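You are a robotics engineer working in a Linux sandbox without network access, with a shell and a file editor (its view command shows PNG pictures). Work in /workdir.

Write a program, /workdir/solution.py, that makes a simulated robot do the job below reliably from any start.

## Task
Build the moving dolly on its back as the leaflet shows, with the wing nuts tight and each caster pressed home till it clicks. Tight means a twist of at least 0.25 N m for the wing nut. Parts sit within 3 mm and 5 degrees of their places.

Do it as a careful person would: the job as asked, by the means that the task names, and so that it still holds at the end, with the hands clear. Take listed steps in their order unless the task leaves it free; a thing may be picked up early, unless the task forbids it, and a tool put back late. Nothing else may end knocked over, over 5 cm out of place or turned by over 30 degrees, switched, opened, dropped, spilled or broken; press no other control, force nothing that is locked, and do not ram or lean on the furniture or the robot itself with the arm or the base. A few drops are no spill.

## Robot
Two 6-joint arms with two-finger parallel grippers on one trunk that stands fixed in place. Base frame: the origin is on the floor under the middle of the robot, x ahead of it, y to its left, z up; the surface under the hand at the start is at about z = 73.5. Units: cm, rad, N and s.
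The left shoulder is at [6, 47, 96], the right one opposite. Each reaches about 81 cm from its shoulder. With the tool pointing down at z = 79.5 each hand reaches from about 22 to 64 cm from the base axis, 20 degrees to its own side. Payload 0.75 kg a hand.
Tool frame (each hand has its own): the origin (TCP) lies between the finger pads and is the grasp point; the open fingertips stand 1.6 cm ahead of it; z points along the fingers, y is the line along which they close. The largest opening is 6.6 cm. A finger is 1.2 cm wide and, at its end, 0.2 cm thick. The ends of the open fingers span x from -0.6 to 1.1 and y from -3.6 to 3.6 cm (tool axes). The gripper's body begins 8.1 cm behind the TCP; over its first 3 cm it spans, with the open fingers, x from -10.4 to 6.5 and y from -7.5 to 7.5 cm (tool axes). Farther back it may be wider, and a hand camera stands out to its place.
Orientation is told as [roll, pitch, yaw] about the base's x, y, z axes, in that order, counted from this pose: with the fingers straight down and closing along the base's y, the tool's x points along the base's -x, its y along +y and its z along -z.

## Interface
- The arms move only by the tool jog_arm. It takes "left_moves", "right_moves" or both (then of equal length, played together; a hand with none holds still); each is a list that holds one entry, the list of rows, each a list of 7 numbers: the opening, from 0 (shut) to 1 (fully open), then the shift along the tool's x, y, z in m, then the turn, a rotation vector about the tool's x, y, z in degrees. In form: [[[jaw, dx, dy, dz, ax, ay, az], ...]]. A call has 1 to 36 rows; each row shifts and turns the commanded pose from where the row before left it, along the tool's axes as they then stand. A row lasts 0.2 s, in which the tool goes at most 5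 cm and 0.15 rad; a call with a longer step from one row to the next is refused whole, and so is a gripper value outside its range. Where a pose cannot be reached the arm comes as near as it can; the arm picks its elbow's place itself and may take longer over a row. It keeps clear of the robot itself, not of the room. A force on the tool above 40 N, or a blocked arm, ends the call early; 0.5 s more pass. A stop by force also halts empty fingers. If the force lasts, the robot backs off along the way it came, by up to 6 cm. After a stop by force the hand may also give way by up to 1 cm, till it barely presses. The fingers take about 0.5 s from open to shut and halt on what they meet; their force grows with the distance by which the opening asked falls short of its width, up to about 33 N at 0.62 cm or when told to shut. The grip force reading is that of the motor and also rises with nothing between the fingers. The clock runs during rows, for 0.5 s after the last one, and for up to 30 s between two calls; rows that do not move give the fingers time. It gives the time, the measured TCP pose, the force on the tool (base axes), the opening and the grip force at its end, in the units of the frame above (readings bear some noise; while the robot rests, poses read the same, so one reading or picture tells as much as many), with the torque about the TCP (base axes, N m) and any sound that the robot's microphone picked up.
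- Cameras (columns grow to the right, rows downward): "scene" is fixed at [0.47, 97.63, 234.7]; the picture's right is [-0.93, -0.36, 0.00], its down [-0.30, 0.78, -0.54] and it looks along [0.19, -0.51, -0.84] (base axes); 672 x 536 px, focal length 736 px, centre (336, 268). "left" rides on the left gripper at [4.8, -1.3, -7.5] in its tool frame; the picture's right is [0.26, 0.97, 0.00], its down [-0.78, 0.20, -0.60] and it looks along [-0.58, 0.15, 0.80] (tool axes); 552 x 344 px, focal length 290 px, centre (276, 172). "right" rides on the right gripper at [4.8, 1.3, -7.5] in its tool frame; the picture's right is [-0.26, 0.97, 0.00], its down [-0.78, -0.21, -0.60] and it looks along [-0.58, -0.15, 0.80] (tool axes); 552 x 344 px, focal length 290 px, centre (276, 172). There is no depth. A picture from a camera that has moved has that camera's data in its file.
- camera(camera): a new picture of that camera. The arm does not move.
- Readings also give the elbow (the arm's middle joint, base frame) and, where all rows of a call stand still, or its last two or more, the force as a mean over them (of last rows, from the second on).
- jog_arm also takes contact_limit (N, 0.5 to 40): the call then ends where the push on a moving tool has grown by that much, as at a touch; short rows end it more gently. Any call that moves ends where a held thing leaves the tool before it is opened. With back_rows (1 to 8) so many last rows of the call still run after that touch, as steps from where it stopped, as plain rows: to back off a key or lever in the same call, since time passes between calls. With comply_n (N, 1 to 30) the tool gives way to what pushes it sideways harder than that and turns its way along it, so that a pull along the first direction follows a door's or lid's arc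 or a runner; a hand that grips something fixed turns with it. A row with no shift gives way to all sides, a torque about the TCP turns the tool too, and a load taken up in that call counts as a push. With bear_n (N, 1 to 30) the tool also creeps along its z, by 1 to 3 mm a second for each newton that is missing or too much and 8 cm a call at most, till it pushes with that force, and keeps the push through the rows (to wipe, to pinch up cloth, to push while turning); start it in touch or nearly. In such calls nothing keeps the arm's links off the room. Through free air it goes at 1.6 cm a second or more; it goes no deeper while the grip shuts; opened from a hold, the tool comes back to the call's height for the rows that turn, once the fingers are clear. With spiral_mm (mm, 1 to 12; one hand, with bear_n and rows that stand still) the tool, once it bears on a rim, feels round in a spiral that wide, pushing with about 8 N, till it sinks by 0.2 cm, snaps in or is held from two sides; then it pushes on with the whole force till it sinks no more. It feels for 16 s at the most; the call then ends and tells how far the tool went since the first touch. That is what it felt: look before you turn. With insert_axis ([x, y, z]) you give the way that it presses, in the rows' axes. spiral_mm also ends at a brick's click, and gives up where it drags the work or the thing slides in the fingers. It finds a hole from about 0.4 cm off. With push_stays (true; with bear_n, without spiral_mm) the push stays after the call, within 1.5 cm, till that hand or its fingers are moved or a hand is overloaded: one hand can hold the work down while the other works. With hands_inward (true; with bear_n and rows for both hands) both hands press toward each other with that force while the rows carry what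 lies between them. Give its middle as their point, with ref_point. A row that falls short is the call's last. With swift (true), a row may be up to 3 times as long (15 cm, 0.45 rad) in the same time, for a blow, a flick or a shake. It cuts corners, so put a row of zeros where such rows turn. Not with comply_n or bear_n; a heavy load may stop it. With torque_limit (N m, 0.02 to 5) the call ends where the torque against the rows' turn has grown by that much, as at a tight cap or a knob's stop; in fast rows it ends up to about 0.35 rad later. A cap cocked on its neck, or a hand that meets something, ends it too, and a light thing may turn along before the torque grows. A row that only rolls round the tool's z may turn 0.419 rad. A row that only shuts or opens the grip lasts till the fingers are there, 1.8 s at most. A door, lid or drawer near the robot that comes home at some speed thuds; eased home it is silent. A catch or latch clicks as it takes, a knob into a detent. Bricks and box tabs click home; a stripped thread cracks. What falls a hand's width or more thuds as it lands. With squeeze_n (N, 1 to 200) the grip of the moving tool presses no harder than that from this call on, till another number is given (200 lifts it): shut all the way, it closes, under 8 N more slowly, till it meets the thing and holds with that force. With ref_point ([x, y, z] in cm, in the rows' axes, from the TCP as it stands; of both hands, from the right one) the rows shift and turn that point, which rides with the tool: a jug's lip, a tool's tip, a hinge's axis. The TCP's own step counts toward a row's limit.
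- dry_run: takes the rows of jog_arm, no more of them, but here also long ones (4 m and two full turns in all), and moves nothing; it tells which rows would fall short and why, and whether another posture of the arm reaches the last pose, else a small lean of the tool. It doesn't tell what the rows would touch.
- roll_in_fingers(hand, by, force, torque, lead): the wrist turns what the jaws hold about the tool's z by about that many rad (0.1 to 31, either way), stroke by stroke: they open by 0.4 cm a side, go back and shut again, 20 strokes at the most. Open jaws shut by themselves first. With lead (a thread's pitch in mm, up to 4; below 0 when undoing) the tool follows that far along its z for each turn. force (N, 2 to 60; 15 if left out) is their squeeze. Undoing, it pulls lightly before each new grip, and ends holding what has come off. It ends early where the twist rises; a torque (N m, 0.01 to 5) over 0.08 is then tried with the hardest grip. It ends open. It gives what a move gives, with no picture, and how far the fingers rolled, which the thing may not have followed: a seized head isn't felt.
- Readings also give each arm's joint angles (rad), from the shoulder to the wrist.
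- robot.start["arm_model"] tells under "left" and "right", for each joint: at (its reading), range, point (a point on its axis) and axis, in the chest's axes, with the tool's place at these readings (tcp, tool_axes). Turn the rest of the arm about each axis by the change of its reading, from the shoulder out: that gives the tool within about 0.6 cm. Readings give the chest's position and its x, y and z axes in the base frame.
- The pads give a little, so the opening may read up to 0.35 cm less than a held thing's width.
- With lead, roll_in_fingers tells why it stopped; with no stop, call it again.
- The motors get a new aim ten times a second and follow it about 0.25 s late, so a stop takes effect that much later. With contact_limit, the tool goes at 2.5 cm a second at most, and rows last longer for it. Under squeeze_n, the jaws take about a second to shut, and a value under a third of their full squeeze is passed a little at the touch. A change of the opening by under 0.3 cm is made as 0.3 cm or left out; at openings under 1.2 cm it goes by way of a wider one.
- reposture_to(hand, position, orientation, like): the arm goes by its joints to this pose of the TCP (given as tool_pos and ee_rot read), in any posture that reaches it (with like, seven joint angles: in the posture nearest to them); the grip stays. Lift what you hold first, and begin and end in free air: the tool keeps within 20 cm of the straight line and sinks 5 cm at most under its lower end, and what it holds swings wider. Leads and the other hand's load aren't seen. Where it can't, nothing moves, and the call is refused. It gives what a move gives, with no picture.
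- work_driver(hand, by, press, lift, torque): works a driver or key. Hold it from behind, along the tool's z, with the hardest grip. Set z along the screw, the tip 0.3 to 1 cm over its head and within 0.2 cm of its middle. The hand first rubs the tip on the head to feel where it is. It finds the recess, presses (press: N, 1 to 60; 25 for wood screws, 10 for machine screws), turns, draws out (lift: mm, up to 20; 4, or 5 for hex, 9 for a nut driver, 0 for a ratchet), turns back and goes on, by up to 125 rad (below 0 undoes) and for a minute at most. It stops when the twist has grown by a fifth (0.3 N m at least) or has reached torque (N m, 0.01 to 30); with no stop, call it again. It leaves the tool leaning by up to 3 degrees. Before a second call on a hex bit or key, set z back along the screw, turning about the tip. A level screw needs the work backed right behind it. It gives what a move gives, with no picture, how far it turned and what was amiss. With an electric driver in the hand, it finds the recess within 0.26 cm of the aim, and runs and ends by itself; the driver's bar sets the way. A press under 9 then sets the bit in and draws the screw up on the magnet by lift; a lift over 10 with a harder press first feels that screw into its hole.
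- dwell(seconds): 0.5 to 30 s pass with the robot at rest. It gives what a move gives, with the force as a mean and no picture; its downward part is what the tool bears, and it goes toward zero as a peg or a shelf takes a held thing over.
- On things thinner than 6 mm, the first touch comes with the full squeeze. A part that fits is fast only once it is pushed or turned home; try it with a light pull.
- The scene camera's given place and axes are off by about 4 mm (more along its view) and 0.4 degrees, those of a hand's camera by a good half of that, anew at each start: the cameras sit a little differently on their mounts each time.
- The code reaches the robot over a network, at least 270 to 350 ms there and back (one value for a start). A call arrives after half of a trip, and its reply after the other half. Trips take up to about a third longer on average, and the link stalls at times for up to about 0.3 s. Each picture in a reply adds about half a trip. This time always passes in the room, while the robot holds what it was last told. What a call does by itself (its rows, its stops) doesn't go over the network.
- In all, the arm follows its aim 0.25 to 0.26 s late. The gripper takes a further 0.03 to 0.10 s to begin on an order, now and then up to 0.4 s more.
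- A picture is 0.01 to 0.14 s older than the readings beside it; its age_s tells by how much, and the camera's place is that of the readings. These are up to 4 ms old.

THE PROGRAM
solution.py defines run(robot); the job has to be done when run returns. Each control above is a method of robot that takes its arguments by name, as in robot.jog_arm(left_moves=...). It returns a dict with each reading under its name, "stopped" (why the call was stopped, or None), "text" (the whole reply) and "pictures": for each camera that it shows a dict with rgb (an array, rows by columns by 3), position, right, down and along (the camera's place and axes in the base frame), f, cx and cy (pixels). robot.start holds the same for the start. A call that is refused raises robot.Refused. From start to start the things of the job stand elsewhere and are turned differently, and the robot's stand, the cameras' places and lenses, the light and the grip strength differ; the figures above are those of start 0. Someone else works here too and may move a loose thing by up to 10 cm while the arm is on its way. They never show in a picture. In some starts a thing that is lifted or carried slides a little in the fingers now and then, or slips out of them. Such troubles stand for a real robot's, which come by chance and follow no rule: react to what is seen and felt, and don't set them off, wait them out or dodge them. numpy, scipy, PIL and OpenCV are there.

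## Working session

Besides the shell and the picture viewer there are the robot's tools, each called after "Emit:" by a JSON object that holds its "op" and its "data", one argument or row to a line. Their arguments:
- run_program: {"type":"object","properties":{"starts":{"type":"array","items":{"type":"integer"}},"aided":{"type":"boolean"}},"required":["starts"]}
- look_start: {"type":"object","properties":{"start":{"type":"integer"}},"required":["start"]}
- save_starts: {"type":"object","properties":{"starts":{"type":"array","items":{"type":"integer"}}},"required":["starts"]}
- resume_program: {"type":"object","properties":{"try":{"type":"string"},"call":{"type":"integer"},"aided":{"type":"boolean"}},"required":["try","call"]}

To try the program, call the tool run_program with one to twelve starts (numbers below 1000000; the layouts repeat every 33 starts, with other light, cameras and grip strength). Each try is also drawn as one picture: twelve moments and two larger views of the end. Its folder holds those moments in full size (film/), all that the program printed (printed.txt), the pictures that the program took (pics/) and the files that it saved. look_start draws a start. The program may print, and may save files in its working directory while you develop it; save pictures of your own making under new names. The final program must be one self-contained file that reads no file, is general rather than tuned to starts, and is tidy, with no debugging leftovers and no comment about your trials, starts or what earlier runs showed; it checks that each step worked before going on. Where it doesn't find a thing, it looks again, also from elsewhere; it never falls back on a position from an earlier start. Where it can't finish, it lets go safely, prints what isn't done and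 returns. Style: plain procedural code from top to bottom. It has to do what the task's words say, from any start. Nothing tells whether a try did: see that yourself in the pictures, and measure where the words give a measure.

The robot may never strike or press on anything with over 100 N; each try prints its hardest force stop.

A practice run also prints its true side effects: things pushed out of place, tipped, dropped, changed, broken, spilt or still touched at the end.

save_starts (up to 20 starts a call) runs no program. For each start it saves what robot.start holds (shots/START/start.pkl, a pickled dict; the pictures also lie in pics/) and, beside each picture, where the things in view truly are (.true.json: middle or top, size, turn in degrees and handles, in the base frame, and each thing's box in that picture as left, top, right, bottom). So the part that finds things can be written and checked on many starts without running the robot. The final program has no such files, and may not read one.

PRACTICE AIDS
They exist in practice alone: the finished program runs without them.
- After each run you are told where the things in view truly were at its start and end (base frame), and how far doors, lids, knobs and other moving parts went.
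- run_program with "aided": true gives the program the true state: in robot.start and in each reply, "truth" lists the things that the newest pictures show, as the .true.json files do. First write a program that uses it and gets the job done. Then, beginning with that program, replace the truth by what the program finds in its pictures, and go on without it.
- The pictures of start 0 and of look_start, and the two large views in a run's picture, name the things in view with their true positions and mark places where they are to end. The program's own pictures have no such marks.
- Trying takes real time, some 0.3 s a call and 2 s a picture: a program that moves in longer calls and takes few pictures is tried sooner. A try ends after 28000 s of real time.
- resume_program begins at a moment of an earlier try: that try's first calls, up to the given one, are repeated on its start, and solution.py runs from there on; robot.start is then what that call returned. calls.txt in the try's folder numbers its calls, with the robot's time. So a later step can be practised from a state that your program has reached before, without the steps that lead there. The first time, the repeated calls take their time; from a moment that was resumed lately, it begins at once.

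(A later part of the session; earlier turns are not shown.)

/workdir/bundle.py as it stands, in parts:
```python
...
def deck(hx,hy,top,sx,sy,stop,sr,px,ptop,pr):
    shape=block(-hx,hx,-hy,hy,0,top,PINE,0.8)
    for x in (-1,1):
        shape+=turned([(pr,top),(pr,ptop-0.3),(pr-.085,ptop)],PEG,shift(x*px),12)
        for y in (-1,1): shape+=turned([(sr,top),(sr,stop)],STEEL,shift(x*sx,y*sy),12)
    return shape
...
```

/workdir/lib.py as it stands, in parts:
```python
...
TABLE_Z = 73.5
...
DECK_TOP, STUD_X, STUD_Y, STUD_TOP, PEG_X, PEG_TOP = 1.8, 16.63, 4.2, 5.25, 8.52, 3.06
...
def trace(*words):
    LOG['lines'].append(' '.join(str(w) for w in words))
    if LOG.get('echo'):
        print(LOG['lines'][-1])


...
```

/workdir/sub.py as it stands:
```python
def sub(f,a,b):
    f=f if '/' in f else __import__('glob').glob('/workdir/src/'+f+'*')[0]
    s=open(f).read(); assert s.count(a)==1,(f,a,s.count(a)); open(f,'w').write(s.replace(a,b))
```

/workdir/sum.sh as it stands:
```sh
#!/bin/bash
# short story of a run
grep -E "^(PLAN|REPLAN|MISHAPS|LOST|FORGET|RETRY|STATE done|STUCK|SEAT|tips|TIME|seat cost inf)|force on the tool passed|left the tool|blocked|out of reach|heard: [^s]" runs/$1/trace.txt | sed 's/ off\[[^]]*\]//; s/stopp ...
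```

```bash
cd /workdir && cp -r src old/src_029 && cat sub.py && cat src/p3_vision.py && for s in 66 85 57 73; do echo == $s; ./sum.sh 029_start$s | tail -n +1 | head -120; done
```

```text
def sub(f,a,b):
    f=f if '/' in f else __import__('glob').glob('/workdir/src/'+f+'*')[0]
    s=open(f).read(); assert s.count(a)==1,(f,a,s.count(a)); open(f,'w').write(s.replace(a,b))


# ---------------------------------------------------------------- fitting shapes to the edges in pictures

OPPONENT = np.array([[.33, .34, .33], [2, -2, 0], [0, 2, -2.]])


def square(R):
    u, _, v = np.linalg.svd(R)
    return u @ v


def view_of(picture):
    axes = np.array([picture['right'], picture['down'], picture['along']]).T
    return dict(T=frame(square(axes), picture['position']), f=picture['f'], robot=[],
                centre=np.array([picture['cx'], picture['cy']]) - 0.5, rgb=picture['rgb'],
                image=cv2.GaussianBlur(picture['rgb'].astype(np.float32), (0, 0), 0.6))


def project(view, points):
    p = apply(inv(view['T']), points)
    return p[..., :2] / np.maximum(p[..., 2:], 1e-3) * view['f'] + view['centre']


def rays_of(view, pixels):
    flat = (np.asarray(pixels, float) - view['centre']) / view['f']
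    return unit(np.concatenate([flat, np.ones(flat.shape[:-1] + (1,))], axis=-1)) @ view['T'][:3, :3].T


def aimed_at(rays, mid, size):
    return np.flatnonzero(rays @ mid > np.sqrt(mid @ mid - size ** 2)) if mid @ mid > size ** 2 else np.arange(len(rays))


def cast(eye, rays, things):
    """For each ray the depth, material, face normal and number of the thing that it meets first."""
    depth, stuff = np.full(len(rays), 1e4), np.full(len(rays), TABLE)
    face, owner = np.zeros((len(rays), 3)), np.full(len(rays), -1)
    for k, thing in enumerate(things):
        near = aimed_at(rays, thing['T'][:3, 3] - eye, RADIUS[thing['kind']])
        origin, ways = apply(inv(thing['T']), eye), rays[near] @ thing['T'][:3, :3]
        for s in SHAPES[thing['kind']] if len(near) else []:
            some = aimed_at(ways, s['mid'] - origin, s['size'])
            if not len(some):
                continue
            slope = ways[some] @ s['planes'][:, :3].T + 1e-12
            at = -(s['planes'][:, :3] @ origin + s['planes'][:, 3]) / slope
            entries = np.where(slope < 0, at, -1e9)
            first, entry, some = entries.argmax(1), entries.max(1), near[some]
            hit = (entry < np.where(slope > 0, at, 1e9).min(1)) & (entry > 0) & (entry < depth[some])
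            some = some[hit]
            depth[some], stuff[some], owner[some] = entry[hit], s['stuff'], k
            face[some] = s['planes'][first[hit], :3] @ thing['T'][:3, :3].T
    return depth, stuff, face, owner


def outline(thing, eye):
    """Points on a thing's edges and on the limbs of its round bodies, with the ways these run."""
    points, ways = [], []
    for s in SHAPES[thing['kind']]:
        points.append(s['points'])
        ways.append(s['ways'])
        if s['cone']:
            T, r0, z0, r1, z1 = s['cone']
            x, y, z = apply(inv(thing['T'] @ T), eye)
            half = np.arccos(np.clip((r0 + (r1 - r0) * (z - z0) / (z1 - z0)) / np.hypot(x, y), -1, 1))
            n = max(1, round((z1 - z0) / 0.25))
            for a in np.arctan2(y, x) + np.array([half, -half]) if 0 < half < PI else []:
                low, high = apply(T, [[r0 * np.cos(a), r0 * np.sin(a), z0], [r1 * np.cos(a), r1 * np.sin(a), z1]])
                points.append(low + (high - low) * (np.arange(n)[:, None] + 0.5) / n)
                ways.append(np.tile(unit(high - low), (n, 1)))
    return apply(thing['T'], np.vstack(points)), np.vstack(ways) @ thing['T'][:3, :3].T


def edges(view, used, others, reach):
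    """The visible edge points of the used things, and how well the picture shows such an edge across each."""
    eye, (height, width) = view['T'][:3, 3], view['image'].shape[:2]
    things = used + without(others + view['robot'], *used)
    lines = [outline(thing, eye) for thing in used]
    who = np.concatenate([np.full(len(points), k) for k, (points, _) in enumerate(lines)])
    points, ways = np.vstack([p for p, _ in lines]), np.vstack([w for _, w in lines])
    pixels, depth = project(view, points), (points - eye) @ view['T'][:3, 2]
    along = project(view, points + 0.01 * ways) - pixels
    ok = (depth > 1) & (pixels > 3).all(1) & (pixels < [width - 4, height - 4]).all(1) & (abs(along).sum(1) > 1e-4)
    points, who, pixels, along, depth = points[ok], who[ok], pixels[ok], unit(along[ok]), depth[ok]
    across = along @ [[0, 1], [-1, 0]]
    probes = np.vstack([pixels + k * across for k in (0, -1.1, 1.1, -4, 4)])
    far, stuff, face, owner = (a.reshape(5, len(points), *a.shape[1:]) for a in cast(eye, rays_of(view, probes), things))
    fingers = used[0]['kind'] == 'finger'
    crease = ((face[1] * face[2]).sum(1) < 0.75) | (abs(far[1] - far[2]) > 0.6 + 0.02 * depth)
    ok = (far[0] > np.linalg.norm(points - eye, axis=1) - 0.12) & ((owner[1] == who) | (owner[2] == who))
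    ok &= (stuff[1] != stuff[2]) if fingers else ((stuff[1] != stuff[2]) | crease) & (stuff != ROBOT).all(0)
    if not ok.any():
        return None
    points, who, pixels, along, depth, across = (a[ok] for a in (points, who, pixels, along, depth, across))
    before, after = stuff[1, ok], stuff[2, ok]
    track = pixels[:, None] + np.arange(-reach - 1, reach + 1.01, 0.5)[:, None] * across[:, None]
    profile = sum(cv2.remap(view['image'], (track + k * along[:, None]).astype(np.float32), None, cv2.INTER_LINEAR,
                            borderMode=cv2.BORDER_REPLICATE) for k in (-1, 0, 1)) / 3
    slope = (profile[:, 2:] - profile[:, :-2]) / (cv2.blur(profile, (13, 1))[:, 1:-1] + 25) @ OPPONENT.T
    step = (TINT[after] - TINT[before]) * [1, 2, 2]
    step[((before == STEEL) | (after == STEEL)) & (abs(step[:, 0]) < 0.7) | (before + after == TABLE + PINE), 0] = 0
    sure = np.linalg.norm(step, axis=1) > 0.35
    see_through = ((before == HOLE) | (after == HOLE)) & bool(used[0]['held'])
    score = np.where((sure & ~see_through)[:, None], np.einsum('psc,pc->ps', slope, unit(step)), abs(slope[..., 0])).clip(0)
    pull = np.c_[across, -(across * (pixels - view['centre'])).sum(1) / view['f']] * (view['f'] / depth)[:, None]
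    return dict(points=points, who=who, pixels=pixels, score=score, weight=np.where(sure, 1.0, 0.35),
                pull=pull @ view['T'][:3, :3].T)


def ridges(score, offsets, near, width):
    """For each edge point the best ridge of its score near a given offset: where it lies and how clear it is."""
    mid = score[:, 1:-1]
    strength = mid / (mid + 0.06) * (mid >= score[:, :-2]) * (mid > score[:, 2:])
    j = (np.sqrt(mid) * strength * np.exp(-0.5 * ((offsets[1:-1] - near[:, None]) / width) ** 2)).argmax(1)
    i = np.arange(len(j))
    a, b, c = score[i, j], score[i, j + 1], score[i, j + 2]
    return offsets[j + 1] + 0.25 * (a - c) / np.minimum(a - 2 * b + c, -1e-9) * (strength[i, j] > 0), strength[i, j]


def rough_step(found, A, moved, reach):
    """A random search for the motion that lays the most edge points on edges of the picture."""
    soft = found['score'] / (found['score'] + 0.12) * found['weight'][:, None]
    pool, spread = np.zeros((1, A.shape[1])), 1.0
    for blur in (reach / 5, reach / 8, reach / 12, reach / 20):
        field = cv2.GaussianBlur(cv2.dilate(soft, np.ones((1, 2 * int(blur) + 1))), (0, 1), max(blur, 1.5))
        field[:, [0, -1]] = 0
        tries = np.vstack([pool, pool[RANDOM.integers(len(pool), size=1000)] + spread * RANDOM.normal(size=(1000, A.shape[1]))])
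        at = np.clip(((tries @ A.T + reach + 0.5) * 2 + 0.5).astype(int), 0, field.shape[1] - 1)
        value = field[np.arange(len(A)), at].mean(1) - 0.002 * ((tries + moved) ** 2).sum(1)
        pool, spread = tries[np.argsort(-value)[:20]], spread * 0.4
    return pool[0]


def fit(views, used, others, freedoms, reaches=(8, 4, 2.5)):
    """Moves the used things till their edges lie on those in the views.

    A freedom is (things that move together, frame of that motion, spread of its six parts). Each used thing gets
    its 'match' (the share of its visible edge that is found) and 'seen' (how much edge is visible).
    Returns the covariance of the motions, or None where too little is in view."""
    spread = np.concatenate([f[2] for f in freedoms])
    moved = np.zeros(len(spread))
    for thing in used:
        thing.update(match=0.0, seen=0.0)
    for reach in reaches:
        found = [e for e in (edges(view, used, others, reach) for view in views) if e]
        if sum(len(e['who']) for e in found) < 8:
            return None
        found = {key: np.concatenate([e[key] for e in found]) for key in found[0]}
        columns = []
        for members, P, _ in freedoms:
            moves = np.array([any(thing is m for m in members) for thing in used])[found['who'], None]
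            columns += [moves * found['pull'] @ P[:3, :3],
                        moves * np.cross(found['points'] - P[:3, 3], found['pull']) @ P[:3, :3]]
        A, offsets = np.hstack(columns) * spread, np.arange(-reach - 0.5, reach + 0.51, 0.5)
        x, width = np.zeros(len(spread)), reach / 2
        if reach > 12:
            x, width = rough_step(found, A, moved, reach), max(reach / 8, 1.5)
        for _ in range(6):
            at, strength = ridges(found['score'], offsets, A @ x, width)
            trust = found['weight'] * strength / (1 + ((at - A @ x) / (0.6 * width)) ** 2) ** 2 / max(width, 1) ** 2
            stiffness = (A.T * trust) @ A + np.eye(len(x))
            x, width = np.linalg.solve(stiffness, (A.T * trust) @ at - moved), max(width * 0.75, 0.8)
        moved += x
        for (members, P, _), six in zip(freedoms, (x * spread).reshape(-1, 6)):
            for thing in members:
                thing['T'] = P @ motion(six) @ inv(P) @ thing['T']
    good = (abs(at - A @ x) < 1.2) & (strength > 0.35)
    for k, thing in enumerate(used):
        weight = found['weight'] * (found['who'] == k)
        thing.update(seen=weight.sum(), match=(weight * good).sum() / max(weight.sum(), 1e-6))
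    STATE['drawn'] = dict(pixels=found['pixels'], good=good)  # DEV
    return inv(stiffness) * np.outer(spread, spread)
== 66
PLAN spine [22.38 0.68 74.22] left cost 7.8 width 3.0 roll 0.13 lean 0 own 0
done1 call 106
PLAN rail [38.56 25.53 73.55] left cost 8.9 width 4.6 lean 0 own 0 (array([32.96, -0.44, 75.32]), np.float64(0.0))
PLAN rail [33.09 -0.45 75.53] right cost 3.3 width 4.6 lean 0 own 0
RETRY
done2 call 164
PLAN rail [44.75 42.55 73.48] left cost 2.7 width 4.6 lean 10 own 0
done3 call 190
PLAN nut [ 50.26 -24.18 73.5 ] right cost 0.7 width 1.7 lean 0 own 0
RETRY
done4 call 285
PLAN nut [ 30.61 -28.97 73.51] right cost 1.5 width 1.7 lean 0 own 0
done5 call 372
PLAN nut [ 22.02 -44.36 73.51] right cost 8.8 width 1.7 lean 20 own 0 (array([32.84, -0.29, 75.27]), np.float64(0.0))
PLAN nut [32.86 -0.21 75.31] left cost 0.7 width 1.7 lean 0 own 0
done6 call 478
PLAN caster [ 43.59 -31.38 75.54] right cost 2.9 width 5.0 lean 12 own 98 (array([ 57. , -32. , 75.45]), np.float64(95.0))
PLAN nut [ 43.61 -24.42 73.51] right cost 6.6 width 1.7 lean 0 own 0 (array([32.87, -0.36, 75.29]), np.float64(0.0))
PLAN nut [33.04 -0.26 75.27] left cost 0.9 width 1.7 lean 0 own 0
done7 call 601
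PLAN ring [ 47.97 -54.75 74.18] right cost 0.7 width 5.6 lean 0 own 0
done8 call 627
PLAN ring [ 62.16 -36.97 74.13] right cost 1.1 width 5.6 lean 0 own 0
done9 call 651
PLAN ring [ 35.5 -51.48 74.2 ] right cost 6.9 width 5.6 lean 0 own 0 (array([32.92, -0.35, 75.96]), np.float64(0.0))
PLAN ring [32.94 -0.72 76.1 ] left cost 0.4 width 5.6 lean 0 own 0
done10 call 694
PLAN ring [ 23.82 -34.54 74.2 ] right cost 6.7 width 5.6 lean 32 own 0
done11 call 723
PLAN caster [ 38.46 -42.88 76.89] right cost 1.4 width 5.0 lean 1 own 1
RETRY
done12 call 768
PLAN caster [ 38.48 -42.97 76.95] right cost 0.4 width 5.0 lean 1 own 1
FORGET caster [ 38.48 -42.97 76.9 ]
MISHAPS 1
PLAN caster [ 30.49 -56.12 75.74] right cost 10.2 width 5.0 roll -0.13 lean 58 own 102
REPLAN
MISHAPS 2
PLAN caster [ 30.84 -55.65 75.46] right cost 7.6 width 5.0 lean 56 own 99
done13 call 800
PLAN caster [ 56.86 -31.99 75.46] right cost 28.4 width 5.0 lean 25 own 94 (array([24. , -2. , 75.45]), np.float64(95.0))
PLAN caster [24.41 -1.64 75.53] left cost 19.3 width 5.0 lean 13 own 97 (array([51.5 , 28. , 75.45]), np.float64(95.0))
PLAN caster [51.86 27.8 75.47] left cost 7.5 width 5.0 lean 47 own 99
REPLAN
MISHAPS 1
PLAN caster [52.25 27.63 75.39] left cost 7.1 width 5.0 lean 56 own 96
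RETRY
seat cost inf
MISHAPS 2
PLAN caster [32.82 -0.47 77.25] left cost 9.4 width 5.0 lean 41 own 95
FORGET caster [32.82 -0.47 77.25]
MISHAPS 3
PLAN caster [32.2 -0.02 77.5 ] left cost 8.2 width 5.0 lean 47 own 99
done14 call 908
PLAN caster [ 38.98 -32.43 75.45] right cost 20.5 width 5.0 lean 9 own 95 (array([ 57. , -32. , 75.45]), np.float64(95.0))
PLAN caster [ 57.23 -31.71 75.41] right cost 8.2 width 5.0 lean 46 own 98
done15 call 957
TIME cpu 240 jog 2150 camera 144
== 85
PLAN spine [27.45 6.25 74.26] left cost 1.2 width 3.0 lean 0 own 0
tips right 2.9095080647849443 24.000000000000007
done1 call 123
PLAN rail [47.15 53.65 73.47] left cost 7.3 width 4.6 lean 32 own 0
done2 call 147
PLAN rail [48.88 35.91 73.48] left cost 2.5 width 4.6 lean 0 own 0
done3 call 172
PLAN nut [ 35.13 -17.34 73.52] right cost 2.2 width 1.7 lean 0 own 0
done4 call 265
PLAN nut [ 43.32 -40.99 73.51] right cost 0.9 width 1.7 lean 0 own 0
done5 call 346
PLAN nut [ 32.98 -40.68 73.51] right cost 7.3 width 1.7 lean 0 own 0 (array([29.5 , 4. , 73.51]), np.float64(0.0))
PLAN nut [29.45 3.9 73.49] left cost 0.7 width 1.7 lean 0 own 0
done6 call 456
PLAN nut [ 61.47 -16.77 73.5 ] right cost 10.0 width 1.7 lean 20 own 0 (array([29.5 , 4. , 73.51]), np.float64(0.0))
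 r1095 [44.04 -6.61 88.54] w0.00/26 F[2 1 1] Mz0.03 [0.5 0.7] the held thing left the tool
LOST nut
STUCK nut [52.98 -2.51 77.07]
tips right 4.346056973547013 35.99999999999997
MISHAPS 1
STUCK nut [53.39 -2.37 76.38]
tips right 2.4187568002415025 24.000000000000007
MISHAPS 2
STUCK nut [52.86 -2.03 76.35]
MISHAPS 3
STUCK nut [53. -2.17 76.51]
tips right 4.729032298273113 36.0
 r1192 [50.83 -1.32 77.94] w0.97/0 F[-3 -2 0] Mz0.09 [0.5 -0.3] the force on the tool passed its limit at 40 N 
MISHAPS 4
STUCK nut [53.07 -2.18 76.54]
tips right 4.736288001883292 36.0
MISHAPS 5
STUCK nut [53.17 -2.05 76.52]
MISHAPS 6
STUCK nut [53.3 -2.21 76.49]
tips right 5.289120209301952 36.0
MISHAPS 7
STUCK nut [53.37 -1.73 76.43]
tips right 3.3197538432952465 36.0
MISHAPS 8
STUCK nut [53.57 -0.26 76.5 ]
MISHAPS 9
PLAN nut [53.47 -0.65 76.36] left cost 17.1 width 4.2 roll -0.13 lean 27 own 113 (array([24.42, 10.16, 74.32]), np.float64(42
MISHAPS 9
PLAN nut [25.13 10.7 73.5 ] left cost 5.3 width 4.2 lean 0 own 0
done7 call 661
PLAN ring [ 44.64 -16.21 74.2 ] right cost 1.9 width 5.6 lean 20 own 0
RETRY
done8 call 702
PLAN ring [ 43.27 -24.72 74.19] right cost 0.4 width 5.6 lean 0 own 0
done9 call 725
PLAN ring [ 34.8 -24.29 74.2 ] right cost 6.9 width 5.6 lean 10 own 0 (array([24. , -2. , 74.2]), np.float64(0.0))
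PLAN ring [23.84 -2. 74.21] left cost 1.0 width 5.6 lean 10 own 0
done10 call 766
PLAN ring [ 54.58 -15.04 74.17] right cost 7.0 width 5.6 lean 10 own 0 (array([24. , -2. , 74.2]), np.float64(0.0))
PLAN ring [23.97 -1.9 74.19] left cost 0.8 width 5.6 lean 10 own 0
done11 call 807
PLAN caster [ 36.81 -33.1 76.86] right cost 1.2 width 5.0 lean 20 own 1
RETRY
done12 call 880
PLAN caster [ 54.05 -22.9 75.49] right cost 8.5 width 5.0 roll 0.13 lean 54 own 95
done13 call 913
PLAN caster [ 71.58 -25.34 75.45] right cost 29.7 width 5.0 lean 31 own 95 (array([ 46. , -20. , 75.45]), np.float64(95.0))
PLAN caster [ 46.02 -19.86 75.55] right cost 19.6 width 5.0 lean 25 own 94 (array([38.91, 3.7 , 77.21]), np.float64(95.0))
PLAN caster [38.84 3.73 77.31] left cost 8.1 width 5.0 roll 0.13 lean 43 own 94
done14 call 976
PLAN caster [ 72.44 -33.11 75.45] right cost 27.7 width 0.9 lean 27 own 95 (array([24. , 10. , 75.45]), np.float64(95.0))
PLAN caster [24.12 10.28 75.44] left cost 8.4 width 5.0 roll 0.13 lean 43 own 94
done15 call 1024
TIME cpu 286 jog 2210 camera 154
== 57
STUCK spine [18.42 0.33 74.31]
tips left 2.825470065346308 11.999999999999966
tips left 1.2385113222046593 24.000000000000007
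MISHAPS 1
PLAN spine [21.4 0.19 74.43] right cost 12.2 width 3.0 roll -0.25 lean 10 own 1
done1 call 190
PLAN rail [31.75 26.36 73.51] left cost 16.8 width 4.6 lean 0 own 0 (array([24. , -2. , 73.51]), np.float64(0.0))
 l562 [23.65 -2.65 78.11] w0.00/26 F[1 -3 2] Mz0.02 [1.1 1.3] the held thing left the tool
LOST rail
PLAN rail [24.2 -2.21 73.48] right cost 5.1 width 4.6 roll -0.13 lean 0 own 0
done2 call 237
PLAN rail [37.13 39.98 73.47] left cost 1.7 width 4.6 lean 0 own 0
done3 call 263
PLAN nut [ 54.25 -27.2 73.53] right cost 0.7 width 1.7 lean 0 own 0
MISHAPS 1
PLAN nut [ 45.65 -24.25 73.51] right cost 0.9 width 1.7 lean 0 own 0
 r702 [45.84 -24.49 75.57] w2.03/0 F[4 1 -0] Mz-0.02 [0.1 0.9] the force on the tool passed its limit at 40 N 
LOST nut
MISHAPS 2
PLAN nut [ 45.73 -24.54 73.5 ] right cost 0.8 width 1.7 lean 0 own 0
done4 call 379
PLAN nut [ 53.66 -27.08 73.51] right cost 0.8 width 1.7 lean 0 own 0
MISHAPS 1
PLAN nut [ 53.15 -26.91 73.51] right cost 1.3 width 1.7 lean 0 own 0
MISHAPS 2
PLAN nut [ 53.33 -26.62 73.5 ] right cost 1.0 width 1.7 lean 0 own 0
LOST nut
MISHAPS 3
PLAN nut [ 53.75 -26.7 73.51] right cost 2.9 width 1.7 lean 0 own 0
LOST nut
MISHAPS 4
PLAN nut [ 38.02 -24.49 73.51] right cost 2.3 width 1.7 lean 0 own 0
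done5 call 515
PLAN nut [ 53.59 -26.98 73.51] right cost 12.9 width 1.7 lean 10 own 0 (array([24. , -2. , 73.51]), np.float64(0.0))
PLAN nut [23.99 -1.93 73.49] left cost 5.9 width 4.2 roll 0.13 lean 0 own 0
done6 call 617
PLAN nut [ 19.03 -29.53 73.56] right cost 11.1 width 4.2 lean 32 own 0 (array([31.77, 2.03, 75.29]), np.float64(0.0))
FORGET nut [ 19.03 -29.53 73.51]
MISHAPS 1
PLAN nut [ 19.33 -28.86 73.51] right cost 11.2 width 4.2 lean 32 own 0 (array([31.77, 2.03, 75.29]), np.float64(0.0))
MISHAPS 1
PLAN nut [31.7 2.09 75.31] left cost 1.1 width 1.7 lean 0 own 0
done7 call 722
PLAN ring [ 50.16 -34.07 74.19] right cost 0.9 width 5.6 lean 10 own 0
done8 call 748
PLAN ring [ 35.15 -33.17 74.19] right cost 0.9 width 5.6 lean 10 own 0
done9 call 774
PLAN ring [ 64.3 -37.55 74.22] right cost 7.1 width 5.6 lean 10 own 0 (array([24. , -2. , 74.2]), np.float64(0.0))
PLAN ring [24.11 -2.08 74.09] left cost 1.3 width 5.6 lean 10 own 0
done10 call 816
PLAN ring [ 27.18 -33.74 74.26] right cost 4.7 width 5.6 lean 20 own 0
done11 call 844
PLAN caster [ 24.59 -53.47 75.53] right cost 8.1 width 5.0 roll -0.13 lean 43 own 93
RETRY
seat cost inf
MISHAPS 1
PLAN caster [ 35.01 -31.94 75.58] right cost 8.7 width 5.0 roll -0.13 lean 43 own 94
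done12 call 926
PLAN caster [ 44.07 -37.06 75.71] right cost 8.5 width 5.0 lean 57 own 100
FORGET caster [ 44.07 -37.06 75.71]
MISHAPS 1
PLAN caster [ 44.2 -37.13 75.56] right cost 9.3 width 5.0 lean 56 own 99
FORGET caster [ 44.2 -37.13 75.56]
MISHAPS 2
PLAN caster [ 44.11 -36.66 76.47] right cost 9.0 width 5.0 lean 51 own 103
FORGET caster [ 44.11 -36.66 76.47]
MISHAPS 3
PLAN caster [ 44.15 -37.01 75.95] right cost 10.5 width 5.0 roll 0.13 lean 49 own 101
FORGET caster [ 44.15 -37.01 75.95]
MISHAPS 4
PLAN caster [ 44.18 -37.1 75.79] right cost 10.7 width 5.0 roll 0.13 lean 48 own 100
done13 call 975
PLAN caster [ 48.96 -53.76 75.49] right cost 22.3 width 5.0 lean 8 own 96 (array([33.97, -9.25, 77.24]), np.float64(95.0))
PLAN caster [34.22 -9.4 77.24] left cost 6.6 width 5.0 lean 46 own 98
done14 call 1025
PLAN caster [ 68.19 -27.8 75.45] right cost 25.8 width 3.6 roll -0.13 lean 18 own 95 (array([ 57. , -38. , 75.45]), np.float6
 r2344 [68.44 -28.05 81.98] w0.00/24 F[10 2 0] Mz0.03 [0.5 1.2] the held thing left the tool
LOST caster
MISHAPS 1
PLAN caster [ 65.61 -27.93 75.5 ] right cost 20.7 width 5.0 lean 30 own 97 (array([ 51.5 , -50. , 75.45]), np.float64(95.0))
MISHAPS 1
PLAN caster [ 51.23 -49.95 75.65] right cost 5.9 width 5.0 lean 56 own 98
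REPLAN
MISHAPS 2
PLAN caster [ 51.32 -49.84 75.73] right cost 8.2 width 5.0 lean 47 own 99
done15 call 1090
TIME cpu 383 jog 2305 camera 173
== 73
FORGET nut [ 41.05 -23.16 74.55]
STUCK spine [18.76 6.49 74.31]
tips left 1.1302902908172583 24.000000000000007
MISHAPS 1
PLAN spine [23.25 6.09 74.4 ] left cost 5.4 width 3.0 roll 0.13 lean 0 own 0
done1 call 123
PLAN rail [44.71 44.58 73.47] left cost 8.5 width 4.6 lean 0 own 0 (array([31.4 , 0.87, 75.3 ]), np.float64(0.0))
PLAN rail [31.45 0.96 75.41] right cost 2.9 width 4.6 lean 0 own 0
done2 call 167
PLAN rail [37.04 24.88 73.5 ] left cost 1.4 width 4.6 lean 0 own 0
done3 call 194
PLAN nut [ 59.16 -37.75 73.52] right cost 0.7 width 1.7 lean 0 own 0
done4 call 278
PLAN nut [ 46.77 -25.7 73.51] right cost 0.8 width 1.7 lean 0 own 0
done5 call 366
PLAN nut [ 41.21 -24.35 73.48] right cost 6.4 width 1.7 lean 0 own 0 (array([29.5 , -2. , 75.27]), np.float64(0.0))
PLAN nut [29.37 -2.04 75.21] left cost 0.8 width 1.7 lean 0 own 0
done6 call 472
PLAN nut [ 63.12 -21.59 73.51] right cost 14.4 width 1.7 lean 20 own 0 (array([24. , 4. , 73.51]), np.float64(0.0))
PLAN nut [23.93 4. 73.46] left cost 7.1 width 1.7 lean 10 own 0 (array([51.5 , 28. , 73.51]), np.float64(0.0))
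PLAN nut [51.6 27.95 73.48] left cost 0.9 width 1.7 lean 0 own 0
done7 call 593
PLAN ring [ 49.42 -33.67 74.2 ] right cost 0.4 width 5.6 lean 0 own 0
done8 call 619
PLAN ring [ 26.39 -25.62 74.19] right cost 0.9 width 5.6 lean 10 own 0
done9 call 641
STUCK ring [ 27.59 -34.19 74.2 ]
tips right 5.423525616992617 11.999999999999966
MISHAPS 1
STUCK ring [ 28.64 -33.57 74.16]
tips right 5.254537738933585 11.999999999999966
MISHAPS 2
STUCK ring [ 30.33 -32.61 74.16]
tips right 4.111441506400798 0.0
MISHAPS 3
STUCK ring [ 31.13 -32.04 74.16]
tips right 5.011097509300376 11.999999999999966
MISHAPS 4
STUCK ring [ 32.32 -30.96 74.16]
tips right 4.909054906538823 11.999999999999966
MISHAPS 5
STUCK ring [ 33.82 -29.68 74.16]
tips right 4.8885881298609215 11.999999999999966
MISHAPS 6
STUCK ring [ 35.1 -28.86 74.15]
tips right 3.3367872446576463 0.0
MISHAPS 7
STUCK ring [ 36.4 -28.34 74.16]
tips right 4.76691765869971 11.999999999999966
MISHAPS 8
STUCK ring [ 37.63 -27.57 74.15]
tips right 4.638859471694378 11.999999999999966
MISHAPS 9
STUCK ring [ 39.01 -26.67 74.16]
tips right 4.586195937050902 0.0
MISHAPS 10
STUCK ring [ 40.28 -26.17 74.18]
tips right 4.514075168750527 0.0
MISHAPS 11
TIME cpu 192 jog 1432 camera 104
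```

```bash
cd /workdir && cat > e1.py <<'EOF'
from sub import sub
sub('p7',"""    spots = spots[(spots[:, 2] < TABLE_Z + 0.05) | (abs(spots[:, 2] - TABLE_Z - DECK_TOP) < 0.05)]
""","""    spots = spots[(spots[:, 2] < TABLE_Z + 0.05) | (abs(spots[:, 2] - deck[2, 3] - DECK_TOP) < 0.2)]
""")
sub('p7',"""- top) < 0.05).all(axis=1) & (points""","""- top) < 0.12).all(axis=1) & (points""")
sub('p5',"""        if spare > best[0]:
            best = (spare, path)""","""        if spare > best[0] + 0.2 or spare >= 0:
            best = (spare, path)""")
EOF
python3 e1.py; grep -n -A75 "^PLAN caster \[ 38.46" runs/029_start66/trace.txt | cut -c1-190
```

```text
1503:PLAN caster [ 38.46 -42.88  76.89] right cost 1.4 width 5.0 roll 0.00 lean 1 own 1 None
1504-travel right 87.5 0.97 24
1505-   r1558 [38.87 -41.40 85.59] off[0.06 -0.03 0.03] w6.60/0 F[1 0 3] Mz0.03 [0.9 0.9] 
1506-refit caster [ 38.48 -42.97  76.95] by 0.18 share 0.45 match 0.87 seen 70 doubt 0.07 lean 1
1507-refit caster [ 38.48 -42.86  76.96] by 0.07 share 0.42 match 0.88 seen 123 doubt 0.07 lean 0
1508-refit caster [ 38.87 -32.49  75.44] by 0.08 share 0.88 match 0.90 seen 112 doubt 0.04 lean 94
1509-refit stand [ 42.06 -42.81  73.58] by 0.13 share 0.58 match 0.92 seen 95 doubt 0.07 lean 0
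1510-refit caster [ 30.67 -56.06  75.74] by 0.19 share 0.43 match 0.85 seen 63 doubt 0.39 lean 99
1511-refit caster [ 56.86 -32.01  75.46] by 0.06 share 0.85 match 0.91 seen 105 doubt 0.16 lean 94
1512-view 239 take_in 
1513-rejected caster [ 51.99 -32.15  75.46] score 0.66 match 0.55 seen 10 doubt 0.53 lean 95
1514-rejected caster [ 34.77 -34.61  75.46] score 0.55 match 0.22 seen 15 doubt 0.36 lean 94
1515-view 240 refit caster 0.89/125
1516-moved [-0.01  0.01  0.02  0.    0.   -0.  ]
1517-   r1562 [38.82 -41.58 83.94] off[0.06 -0.09 0.07] w6.60/0 F[2 1 3] Mz0.05 [1.0 1.1] 
1518-view 241 refit caster 0.90/109
1519-moved [ 0.02 -0.01  0.02 -0.    0.    0.  ]
1520-   r1564 [38.83 -41.39 82.71] off[0.05 -0.04 0.05] w6.60/0 F[1 -0 3] Mz0.03 [1.0 1.1] 
1521-nudged [ 0.04 -0.01  0.02]
1522-   r1566 [38.80 -41.37 81.37] off[0.01 0.00 0.01] w6.60/0 F[-0 0 4] Mz0.03 [1.1 0.9] 
1523-nudged [ 0.01  0.02 -0.02]
1524-   r1568 [38.81 -41.35 81.33] off[0.00 0.00 0.00] w4.90/28 F[4 0 8] Mz0.00 [1.3 1.6] 
1525-   r1570 [38.77 -41.31 85.86] off[-0.03 -0.01 -0.04] w4.90/28 F[-0 -0 -6] Mz-0.01 [-0.7 -1.0] 
1526-view 242 grip caster 0.87/105
1527-slid 1 [-0.03, -0.01, -0.01, 0.03, -0.01, -0.01]
1528-seat cost 0.1
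1529-travel right 89.8 0.02 21
1530-   r1576 [51.16 -16.92 89.88] off[-0.01 0.04 0.11] w4.88/28 F[-10 -8 -3] Mz-0.01 [1.0 -0.9] 
1531-view 243 grip caster 0.78/117
1532-slid 1 [0.0, 0.01, 0.15, 0.01, -0.01, -0.0]
1533-view 244 assembly deck 0.83/41 spine 0.96/143 rail 0.86/82 rail 0.97/60 ring 0.00/0 ring 0.00/0 ring 0.85/41 ring 0.83/12
1534-deck moved [0.095, -0.027, 0.151, -0.001, 0.002, 0.003]
1535-   r1578 [51.37 -17.10 88.45] off[0.17 -0.01 0.25] w4.88/27 F[0 -0 2] Mz0.03 [1.0 1.1] 
1536-view 245 grip caster 0.79/116
1537-slid 1 [0.0, 0.0, 0.0, 0.0, 0.0, -0.0]
1538-view 246 assembly deck 0.86/36 spine 0.93/149 rail 0.82/61 rail 0.95/39 ring 0.00/0 ring 0.00/0 ring 0.89/36 ring 0.00/0
1539-deck moved [-0.031, 0.031, 0.177, -0.0, 0.002, -0.001]
1540-   r1580 [51.32 -17.04 87.71] off[0.04 -0.04 0.08] w4.88/27 F[1 -0 2] Mz0.00 [1.0 1.1] 
1541-nudged [ 0.05 -0.05  0.04]
1542-   r1581 [51.21 -16.89 87.34] off[0.01 0.01 0.02] w4.88/27 F[1 1 2] Mz-0.01 [1.0 1.1] 
1543-nudged [-0.05  0.1  -0.03]
1544-   r1582 [51.25 -16.85 87.18] off[-0.05 0.09 -0.08] w4.88/27 F[-10 -8 -2] Mz-0.03 [1.0 -0.9] 
1545-nudged [-0.05  0.13 -0.09]
1546-   r1583 [51.36 -16.88 87.22] off[-0.03 0.04 0.00] w4.88/28 F[-9 -6 -2] Mz-0.01 [0.9 -0.8] 
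1547-nudged [0.06 0.1  0.03]
1548-   r1584 [51.32 -16.98 87.14] off[0.00 0.00 0.00] w4.88/28 F[-0 0 -1] Mz-0.02 [0.4 0.4] 
1549-nudged [-0.   -0.02  0.01]
1550-   r1586 [51.32 -17.01 86.87] off[-0.08 -0.06 0.25] w4.88/28 F[-14 -9 3] Mz0.01 [1.4 0.4] 
1551-nudged [-0.05 -0.07  0.28]
1552-lower [0.05, 0.016, 2.503, -0.002, -0.011, -0.001] 0.8
1553-   r1587 [51.34 -17.01 86.87] off[-0.23 -0.16 0.38] w4.88/28 F[-13 -7 7] Mz-0.01 [1.6 1.2] 
1554-lower [0.037, 0.031, 2.503, -0.002, -0.011, -0.001] 5.1
1555-   r1598 [50.92 -17.30 85.33] off[-0.50 -0.42 -0.91] w4.86/28 F[4 4 4] Mz0.00 [1.1 1.4] the right tool went since the first touch: [-0.4, -0.31, -1.54] | stopped in row 3 (right hand): 
1556-lower [0.476, -0.004, 0.982, 0.017, 0.001, 0.006] 2.2
1557-   r1600 [50.94 -17.31 85.30] off[0.07 0.03 1.04] w4.86/27 F[3 3 12] Mz-0.03 [1.7 2.0] 
1558-lower [0.437, 0.02, 0.961, 0.019, 0.008, 0.011] 10.2
1559-   r1604 [51.00 -17.37 85.25] off[0.08 0.05 0.98] w4.86/27 F[-9 -5 8] Mz0.08 [1.6 1.3] 
1560-lower [0.43, 0.101, 0.914, 0.019, 0.01, 0.014] 5.8
1561-view 247 grip caster 0.77/121
1562-slid 11 [-0.0, -0.05, -0.07, 0.09, -0.01, 0.01]
1563-view 248 assembly deck 0.88/28 spine 0.93/148 rail 0.97/29 rail 1.00/1 ring 0.00/0 ring 0.00/0 ring 0.93/21 ring 0.00/0
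1564-deck moved [-0.007, -0.0, 0.136, -0.0, 0.001, 0.001]
1565-down [0.114, 0.009, 1.199, 0.005, 0.104, 0.001] 1.4
1566-RETRY
1567-   r1606 [50.99 -17.37 85.27] off[0.00 0.00 0.00] w4.86/27 F[6 4 -4] Mz0.01 [-0.8 -0.3] 
1568-   r1608 [51.03 -17.37 88.83] off[-0.00 -0.00 -0.03] w4.86/27 F[1 2 -4] Mz0.02 [-0.5 -0.6] 
1569-seat cost 0.1
1570-travel right 89.9 0.24 33
1571-   r1616 [54.02 -15.91 90.49] off[-0.02 0.02 -0.00] w4.82/26 F[10 8 -2] Mz-0.02 [-1.0 0.2] 
1572-view 249 grip caster 0.80/114
1573-slid 1 [-0.01, 0.0, -0.04, 0.01, -0.0, -0.0]
1574-view 250 assembly deck 1.00/2 spine 0.14/7 rail 0.86/106 rail 0.00/0 ring 0.00/0 ring 0.00/0 ring 0.74/37 ring 0.00/0
1575-deck moved [0.002, 0.084, 0.013, -0.0, 0.0, -0.004]
1576-   r1618 [53.79 -16.38 87.97] off[-0.03 -0.02 -0.01] w4.82/26 F[0 1 2] Mz-0.01 [1.0 1.1] 
1577-view 251 grip caster 0.81/115
1578-slid 1 [0.0, 0.0, -0.0, 0.0, -0.0, 0.0]
```

```bash
cd /workdir && cat > seatlog.py <<'EOF'
import sys,re
kind=sys.argv[1]
for run in sys.argv[2:]:
    L=open(f'runs/{run}/trace.txt').read().split('\n')
    cur=None; on=False; last_nudge=''; plan=''
    for i,l in enumerate(L):
        if l.startswith('PLAN'): cur=l.split()[1]; plan=l
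        if cur!=kind: continue
        if l.startswith('seat cost'): print(run,i,re.sub(r'\[.*?\]','',plan)[5:70],'|',l)
        if l.startswith(('lower','down','RETRY','LOST','started')) or l.startswith('slid') and L[i+3].startswith('down'): print('     ',l)
        if 'since the first touch' in l: print('        FEEL',l.split('first touch:')[1][:230].replace('stopped in row 3 (right hand):','').replace('stopped in row 3 (left hand):',''))
        if 'heard' in l: print('        ',l[l.index('heard'):][:60])
EOF
python3 seatlog.py caster 029_start66 029_start85 029_start57
```

```text
029_start66 1527 caster  right cost 1.4 width 5.0 roll 0.00 lean 1 own 1 None | seat cost 0.1
      lower [0.05, 0.016, 2.503, -0.002, -0.011, -0.001] 0.8
      lower [0.037, 0.031, 2.503, -0.002, -0.011, -0.001] 5.1
        FEEL  [-0.4, -0.31, -1.54] |  it sank and bears again, or is held from two sides
      lower [0.476, -0.004, 0.982, 0.017, 0.001, 0.006] 2.2
      lower [0.437, 0.02, 0.961, 0.019, 0.008, 0.011] 10.2
      lower [0.43, 0.101, 0.914, 0.019, 0.01, 0.014] 5.8
      slid 11 [-0.0, -0.05, -0.07, 0.09, -0.01, 0.01]
      down [0.114, 0.009, 1.199, 0.005, 0.104, 0.001] 1.4
      RETRY
029_start66 1568 caster  right cost 1.4 width 5.0 roll 0.00 lean 1 own 1 None | seat cost 0.1
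      lower [0.133, -0.051, 2.11, -0.006, 0.014, -0.012] -0.4
      lower [0.121, -0.065, 1.402, -0.004, 0.008, -0.012] 0.0
      lower [0.093, -0.026, 0.642, -0.002, 0.007, -0.014] 0.8
      slid 1 [0.0, -0.0, -0.0, 0.02, 0.0, 0.0]
      down [-0.01, 0.04, 0.676, -0.001, 0.027, -0.011] 0.72
         heard: snap
029_start66 1658 caster  right cost 7.6 width 5.0 roll 0.00 lean 56 own 99 None | seat cost 1.2
      lower [-0.27, -0.11, 2.961, -0.004, -0.006, -0.021] 11.7
        FEEL  [0.44, -0.57, -2.0] |  it sank and bears again, or is held from two sides
      lower [-0.522, 0.322, 1.083, -0.059, 0.043, -0.003] -0.4
      lower [-0.534, 0.294, 0.85, -0.064, 0.043, -0.0] 8.3
      slid 1 [-0.0, 0.0, 0.01, -0.0, -0.01, 0.0]
      down [-0.449, 0.22, 0.874, -0.05, 0.04, -0.006] 1.1
         heard: snap
029_start66 1797 caster  left cost 7.1 width 5.0 roll 0.00 lean 56 own 96 None | seat cost 1.3
      lower [0.021, 0.01, 2.346, -0.003, 0.016, -0.003] -1.2
      lower [0.072, 0.098, 2.097, -0.001, 0.015, -0.002] -0.7
      lower [0.172, 0.309, 1.719, 0.007, 0.016, -0.009] 4.2
      lower [0.223, 0.504, 1.408, 0.01, 0.025, -0.019] 1.2
      lower [0.3, 0.713, 1.354, 0.018, 0.024, -0.024] 6.0
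        FEEL  [0.63, -0.92, -0.86]
      lower [1.373, 1.149, 0.523, 0.021, 0.031, -0.082] 4.3
      slid 11 [0.11, -0.03, -0.19, 0.03, -0.44, 0.02]
      down [1.336, -0.47, 1.238, -0.407, 0.075, 0.026] 2.79
      RETRY
029_start66 1841 caster  left cost 7.1 width 5.0 roll 0.00 lean 56 own 96 None | seat cost inf
029_start66 1842 caster  left cost 7.1 width 5.0 roll 0.00 lean 56 own 96 None | seat cost inf
029_start66 1843 caster  left cost 7.1 width 5.0 roll 0.00 lean 56 own 96 None | seat cost inf
029_start66 1892 caster  left cost 8.2 width 5.0 roll 0.00 lean 47 own 99 None | seat cost 1.7
      lower [-0.185, 0.032, 2.445, -0.006, -0.0, -0.006] 0.9
      lower [-0.235, 0.052, 2.131, -0.007, 0.001, -0.006] -0.6
      lower [-0.248, 0.048, 1.722, -0.007, -0.0, -0.006] -0.3
      lower [-0.254, 0.068, 0.893, -0.004, -0.001, -0.007] -0.4
      lower [-0.277, -0.051, 0.271, -0.01, 0.004, -0.004] 3.6
      slid 1 [-0.0, -0.0, -0.0, 0.0, -0.01, 0.0]
      down [-0.155, 0.044, 0.273, 0.0, 0.001, -0.004] 0.32
         heard: snap
029_start66 1994 caster  right cost 8.2 width 5.0 roll 0.00 lean 46 own 98 None | seat cost 2.2
      lower [-0.154, 0.046, 2.735, 0.002, -0.01, -0.011] -0.3
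      lower [-0.16, 0.118, 2.272, 0.003, -0.012, -0.011] -0.4
      lower [-0.169, 0.12, 1.933, 0.002, -0.012, -0.011] -0.3
      lower [-0.212, 0.02, 1.363, -0.002, -0.009, -0.013] 0.7
      lower [-0.191, -0.038, 0.429, -0.001, -0.005, -0.011] 2.0
      slid 1 [0.0, -0.01, 0.01, 0.0, -0.03, 0.01]
      down [-0.144, 0.027, 0.52, 0.027, -0.018, -0.021] 0.65
         heard: snap
029_start85 1796 caster  right cost 1.2 width 5.0 roll 0.00 lean 20 own 1 None | seat cost 0.4
      lower [-0.088, 0.108, 2.576, 0.02, 0.02, 0.009] -0.5
      lower [-0.135, 0.165, 2.437, 0.027, 0.022, 0.011] 0.2
      lower [-0.163, 0.205, 2.24, 0.027, 0.024, 0.01] 0.6
      lower [-0.18, 0.252, 2.216, 0.03, 0.025, 0.012] 5.1
        FEEL  [0.06, -0.57, -0.59] |  it sank and bears again, or is held from two sides
      lower [0.389, 0.405, 1.661, 0.04, 0.037, -0.039] 0.2
      lower [0.204, 0.622, 1.677, 0.051, 0.045, -0.036] 3.1
      lower [0.235, 1.041, 1.585, 0.065, 0.056, -0.04] 6.3
      lower [0.479, 1.37, 1.39, 0.069, 0.065, -0.059] 4.9
      slid 11 [0.13, 0.04, -0.24, -0.01, -0.14, -0.0]
      down [0.578, 0.858, 1.665, -0.066, 0.054, -0.029] 2.26
      RETRY
029_start85 1837 caster  right cost 1.2 width 5.0 roll 0.00 lean 20 own 1 None | seat cost 0.7
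      lower [-0.268, 0.014, 2.667, 0.007, 0.005, 0.001] 0.5
      lower [-0.386, 0.073, 2.66, 0.009, 0.011, 0.001] 2.4
      lower [-0.579, 0.14, 2.489, 0.012, 0.021, -0.0] 1.6
      lower [-0.636, 0.127, 2.403, 0.014, 0.022, 0.003] 5.8
        FEEL  [0.41, -0.19, -0.46]
      lower [-0.588, 0.612, 1.912, 0.02, 0.006, 0.003] 5.6
      lower [-0.616, 1.087, 1.792, 0.025, 0.021, -0.021] 4.6
      slid 11 [0.18, 0.05, -0.34, -0.0, -0.17, 0.01]
      down [-0.611, 0.596, 2.235, -0.144, 0.026, -0.03] 2.72
      RETRY
029_start85 1885 caster  right cost 1.2 width 5.0 roll 0.00 lean 20 own 1 None | seat cost 1.1
      lower [0.008, 0.058, 2.444, -0.007, -0.007, 0.014] 0.8
      lower [-0.035, 0.17, 2.418, -0.002, -0.007, 0.021] 2.5
      lower [-0.027, 0.195, 1.858, -0.006, -0.008, 0.019] 1.0
      lower [-0.014, 0.406, 1.512, -0.002, -0.006, 0.021] 3.1
      lower [0.011, 0.572, 1.266, 0.007, -0.009, 0.022] 9.9
      lower [-0.029, 0.712, 1.22, 0.014, -0.012, 0.028] 10.2
        FEEL  [-0.51, 0.01, -1.17] |  it sank and bears again, or is held from two sides
      lower [-0.001, 0.171, 0.095, 0.021, 0.007, 0.055] -0.9
      slid 1 [-0.01, 0.02, -0.1, 0.01, -0.01, -0.01]
      down [0.017, -0.039, 0.236, 0.009, 0.01, 0.066] 0.27
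         heard: snap
029_start85 1959 caster  right cost 8.5 width 5.0 roll 0.13 lean 54 own 95 None | seat cost 1.3
      lower [-0.112, 0.063, 2.588, -0.015, 0.027, 0.004] 0.0
      lower [-0.204, 0.11, 2.211, -0.015, 0.028, 0.004] 1.1
      lower [-0.294, 0.099, 1.922, -0.014, 0.027, 0.003] -1.3
      lower [-0.269, 0.062, 1.095, -0.014, 0.027, 0.006] 0.2
      lower [-0.249, -0.016, 0.301, -0.016, 0.028, 0.01] 1.2
      slid 11 [-0.02, 0.0, 0.01, 0.0, -0.01, 0.01]
      down [-0.188, 0.01, 0.323, -0.002, 0.025, 0.009] 0.42
         heard: snap
029_start85 2097 caster  left cost 8.1 width 5.0 roll 0.13 lean 43 own 94 None | seat cost 1.8
      lower [-0.082, -0.013, 2.444, 0.002, -0.01, -0.004] -0.6
      lower [-0.074, -0.004, 2.001, 0.002, -0.013, -0.002] -1.5
      lower [-0.117, -0.0, 1.048, 0.002, -0.013, -0.003] -0.2
      lower [-0.116, -0.071, 0.338, 0.002, -0.011, -0.001] 0.5
      slid 1 [-0.01, -0.0, -0.02, -0.0, -0.02, -0.01]
      down [-0.164, 0.048, 0.374, 0.018, -0.003, 0.001] 0.44
         heard: snap
029_start85 2199 caster  left cost 8.4 width 5.0 roll 0.13 lean 43 own 94 None | seat cost 1.7
      lower [0.061, -0.087, 2.378, -0.003, -0.006, 0.001] 2.0
      lower [0.087, -0.051, 1.983, -0.002, -0.008, 0.0] 0.5
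      lower [0.101, -0.047, 1.069, -0.0, -0.005, 0.003] 0.4
      lower [0.052, -0.062, 0.337, -0.002, -0.004, -0.001] 2.8
      slid 1 [-0.0, 0.01, -0.0, -0.01, -0.0, -0.02]
      down [0.049, -0.02, 0.318, 0.001, 0.017, 0.001] 0.36
         heard: snap
029_start57 1945 caster  right cost 8.1 width 5.0 roll -0.13 lean 43 own 93 None | seat cost 1.8
      lower [0.031, -0.082, 2.952, -0.026, 0.007, -0.01] 8.9
        FEEL  [-0.17, -0.91, -0.45] |  it sank and bears again, or is held from two sides
      lower [0.258, 0.762, 2.541, -0.03, 0.03, -0.008] -1.2
      lower [0.27, 0.738, 2.41, -0.03, 0.028, -0.005] -1.6
      lower [0.226, 0.751, 2.392, -0.032, 0.03, -0.007] 3.5
      lower [0.165, 0.713, 2.375, -0.037, 0.028, -0.012] 7.8
      lower [-0.173, 0.456, 2.4, -0.051, 0.044, -0.013] 5.9
      slid 11 [-0.29, -0.05, -0.16, 0.04, -0.02, -0.1]
      down [-0.629, 0.476, 3.012, -0.085, 0.146, 0.017] 3.37
      RETRY
029_start57 1988 caster  right cost 8.1 width 5.0 roll -0.13 lean 43 own 93 None | seat cost 1.7
      lower [-0.09, -0.186, 2.933, -0.006, -0.011, -0.01] 6.4
        FEEL  [-0.29, 1.06, -0.42]
      lower [0.22, -1.256, 2.537, -0.017, 0.005, -0.026] 5.4
      lower [0.871, -1.938, 2.208, -0.017, -0.002, -0.018] 3.9
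      lower [0.863, -1.951, 2.213, -0.02, -0.0, -0.017] 5.4
      slid 11 [-0.24, -0.02, -0.25, 0.01, 0.34, -0.09]
      down [0.497, -1.254, 2.883, 0.3, 0.083, 0.098] 4.19
      RETRY
029_start57 2026 caster  right cost 8.1 width 5.0 roll -0.13 lean 43 own 93 None | seat cost inf
029_start57 2027 caster  right cost 8.1 width 5.0 roll -0.13 lean 43 own 93 None | seat cost inf
029_start57 2059 caster  right cost 8.7 width 5.0 roll -0.13 lean 43 own 94 None | seat cost 1.8
      lower [-0.079, 0.063, 2.186, -0.005, -0.021, 0.003] -0.4
      lower [-0.08, 0.06, 1.872, -0.004, -0.024, 0.002] 0.1
      lower [-0.091, -0.081, 1.592, -0.008, -0.027, -0.002] 3.3
      lower [-0.123, -0.136, 1.595, -0.021, -0.034, -0.012] 12.3
      lower [-0.28, -0.229, 1.424, -0.028, -0.014, -0.002] 10.6
        FEEL  [0.01, -0.41, -1.16] |  it sank and bears again, or is held from two sides
      lower [-0.273, 0.214, 0.325, -0.017, -0.0, 0.004] 0.0
      slid 11 [-0.03, 0.0, -0.15, -0.02, 0.04, 0.0]
      down [-0.253, 0.281, 0.466, 0.022, -0.008, 0.021] 0.63
         heard: snap
029_start57 2210 caster  right cost 10.7 width 5.0 roll 0.13 lean 48 own 100 None | seat cost 1.9
      lower [-0.152, -0.006, 2.259, -0.002, 0.0, 0.001] -0.5
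      lower [-0.134, -0.023, 1.99, -0.005, -0.001, 0.002] -0.3
      lower [-0.168, -0.034, 1.001, -0.001, -0.003, 0.002] -0.3
      lower [-0.157, -0.092, 0.339, -0.009, 0.005, 0.008] 3.2
      slid 11 [0.0, -0.01, -0.02, 0.06, -0.0, 0.09]
      down [0.241, 0.074, 0.228, 0.012, -0.098, 0.007] 0.62
         heard: snap
029_start57 2315 caster  left cost 6.6 width 5.0 roll 0.00 lean 46 own 98 None | seat cost 1.7
      lower [-0.197, 0.004, 2.361, 0.003, -0.016, -0.008] 0.3
      lower [-0.243, 0.02, 2.078, 0.003, -0.016, -0.01] 0.7
      lower [-0.284, -0.063, 1.261, 0.002, -0.018, -0.011] 0.5
      lower [-0.284, -0.14, 1.02, -0.005, -0.017, -0.012] 10.8
      lower [-0.306, -0.274, 0.984, -0.01, -0.006, -0.002] 11.0
        FEEL  [-0.23, -0.04, -0.88] |  it sank and bears again, or is held from two sides
      lower [-0.217, -0.063, 0.137, -0.01, 0.01, 0.002] 1.8
      slid 1 [0.01, -0.01, -0.02, 0.01, -0.03, 0.02]
      down [-0.142, 0.019, 0.23, 0.015, -0.006, -0.004] 0.32
         heard: snap
      LOST caster
029_start57 2456 caster  right cost 8.2 width 5.0 roll 0.00 lean 47 own 99 None | seat cost 1.9
      lower [-0.147, -0.004, 2.341, 0.002, -0.007, -0.008] 0.0
      lower [-0.183, -0.004, 2.009, -0.001, -0.006, -0.007] 0.5
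      lower [-0.225, -0.011, 1.296, -0.001, -0.004, -0.005] -0.3
      lower [-0.163, -0.061, 0.256, 0.001, -0.007, -0.006] 1.2
      slid 1 [-0.02, -0.0, 0.01, 0.0, -0.01, -0.01]
      down [-0.195, 0.05, 0.241, 0.008, -0.004, -0.004] 0.34
         heard: snap
```

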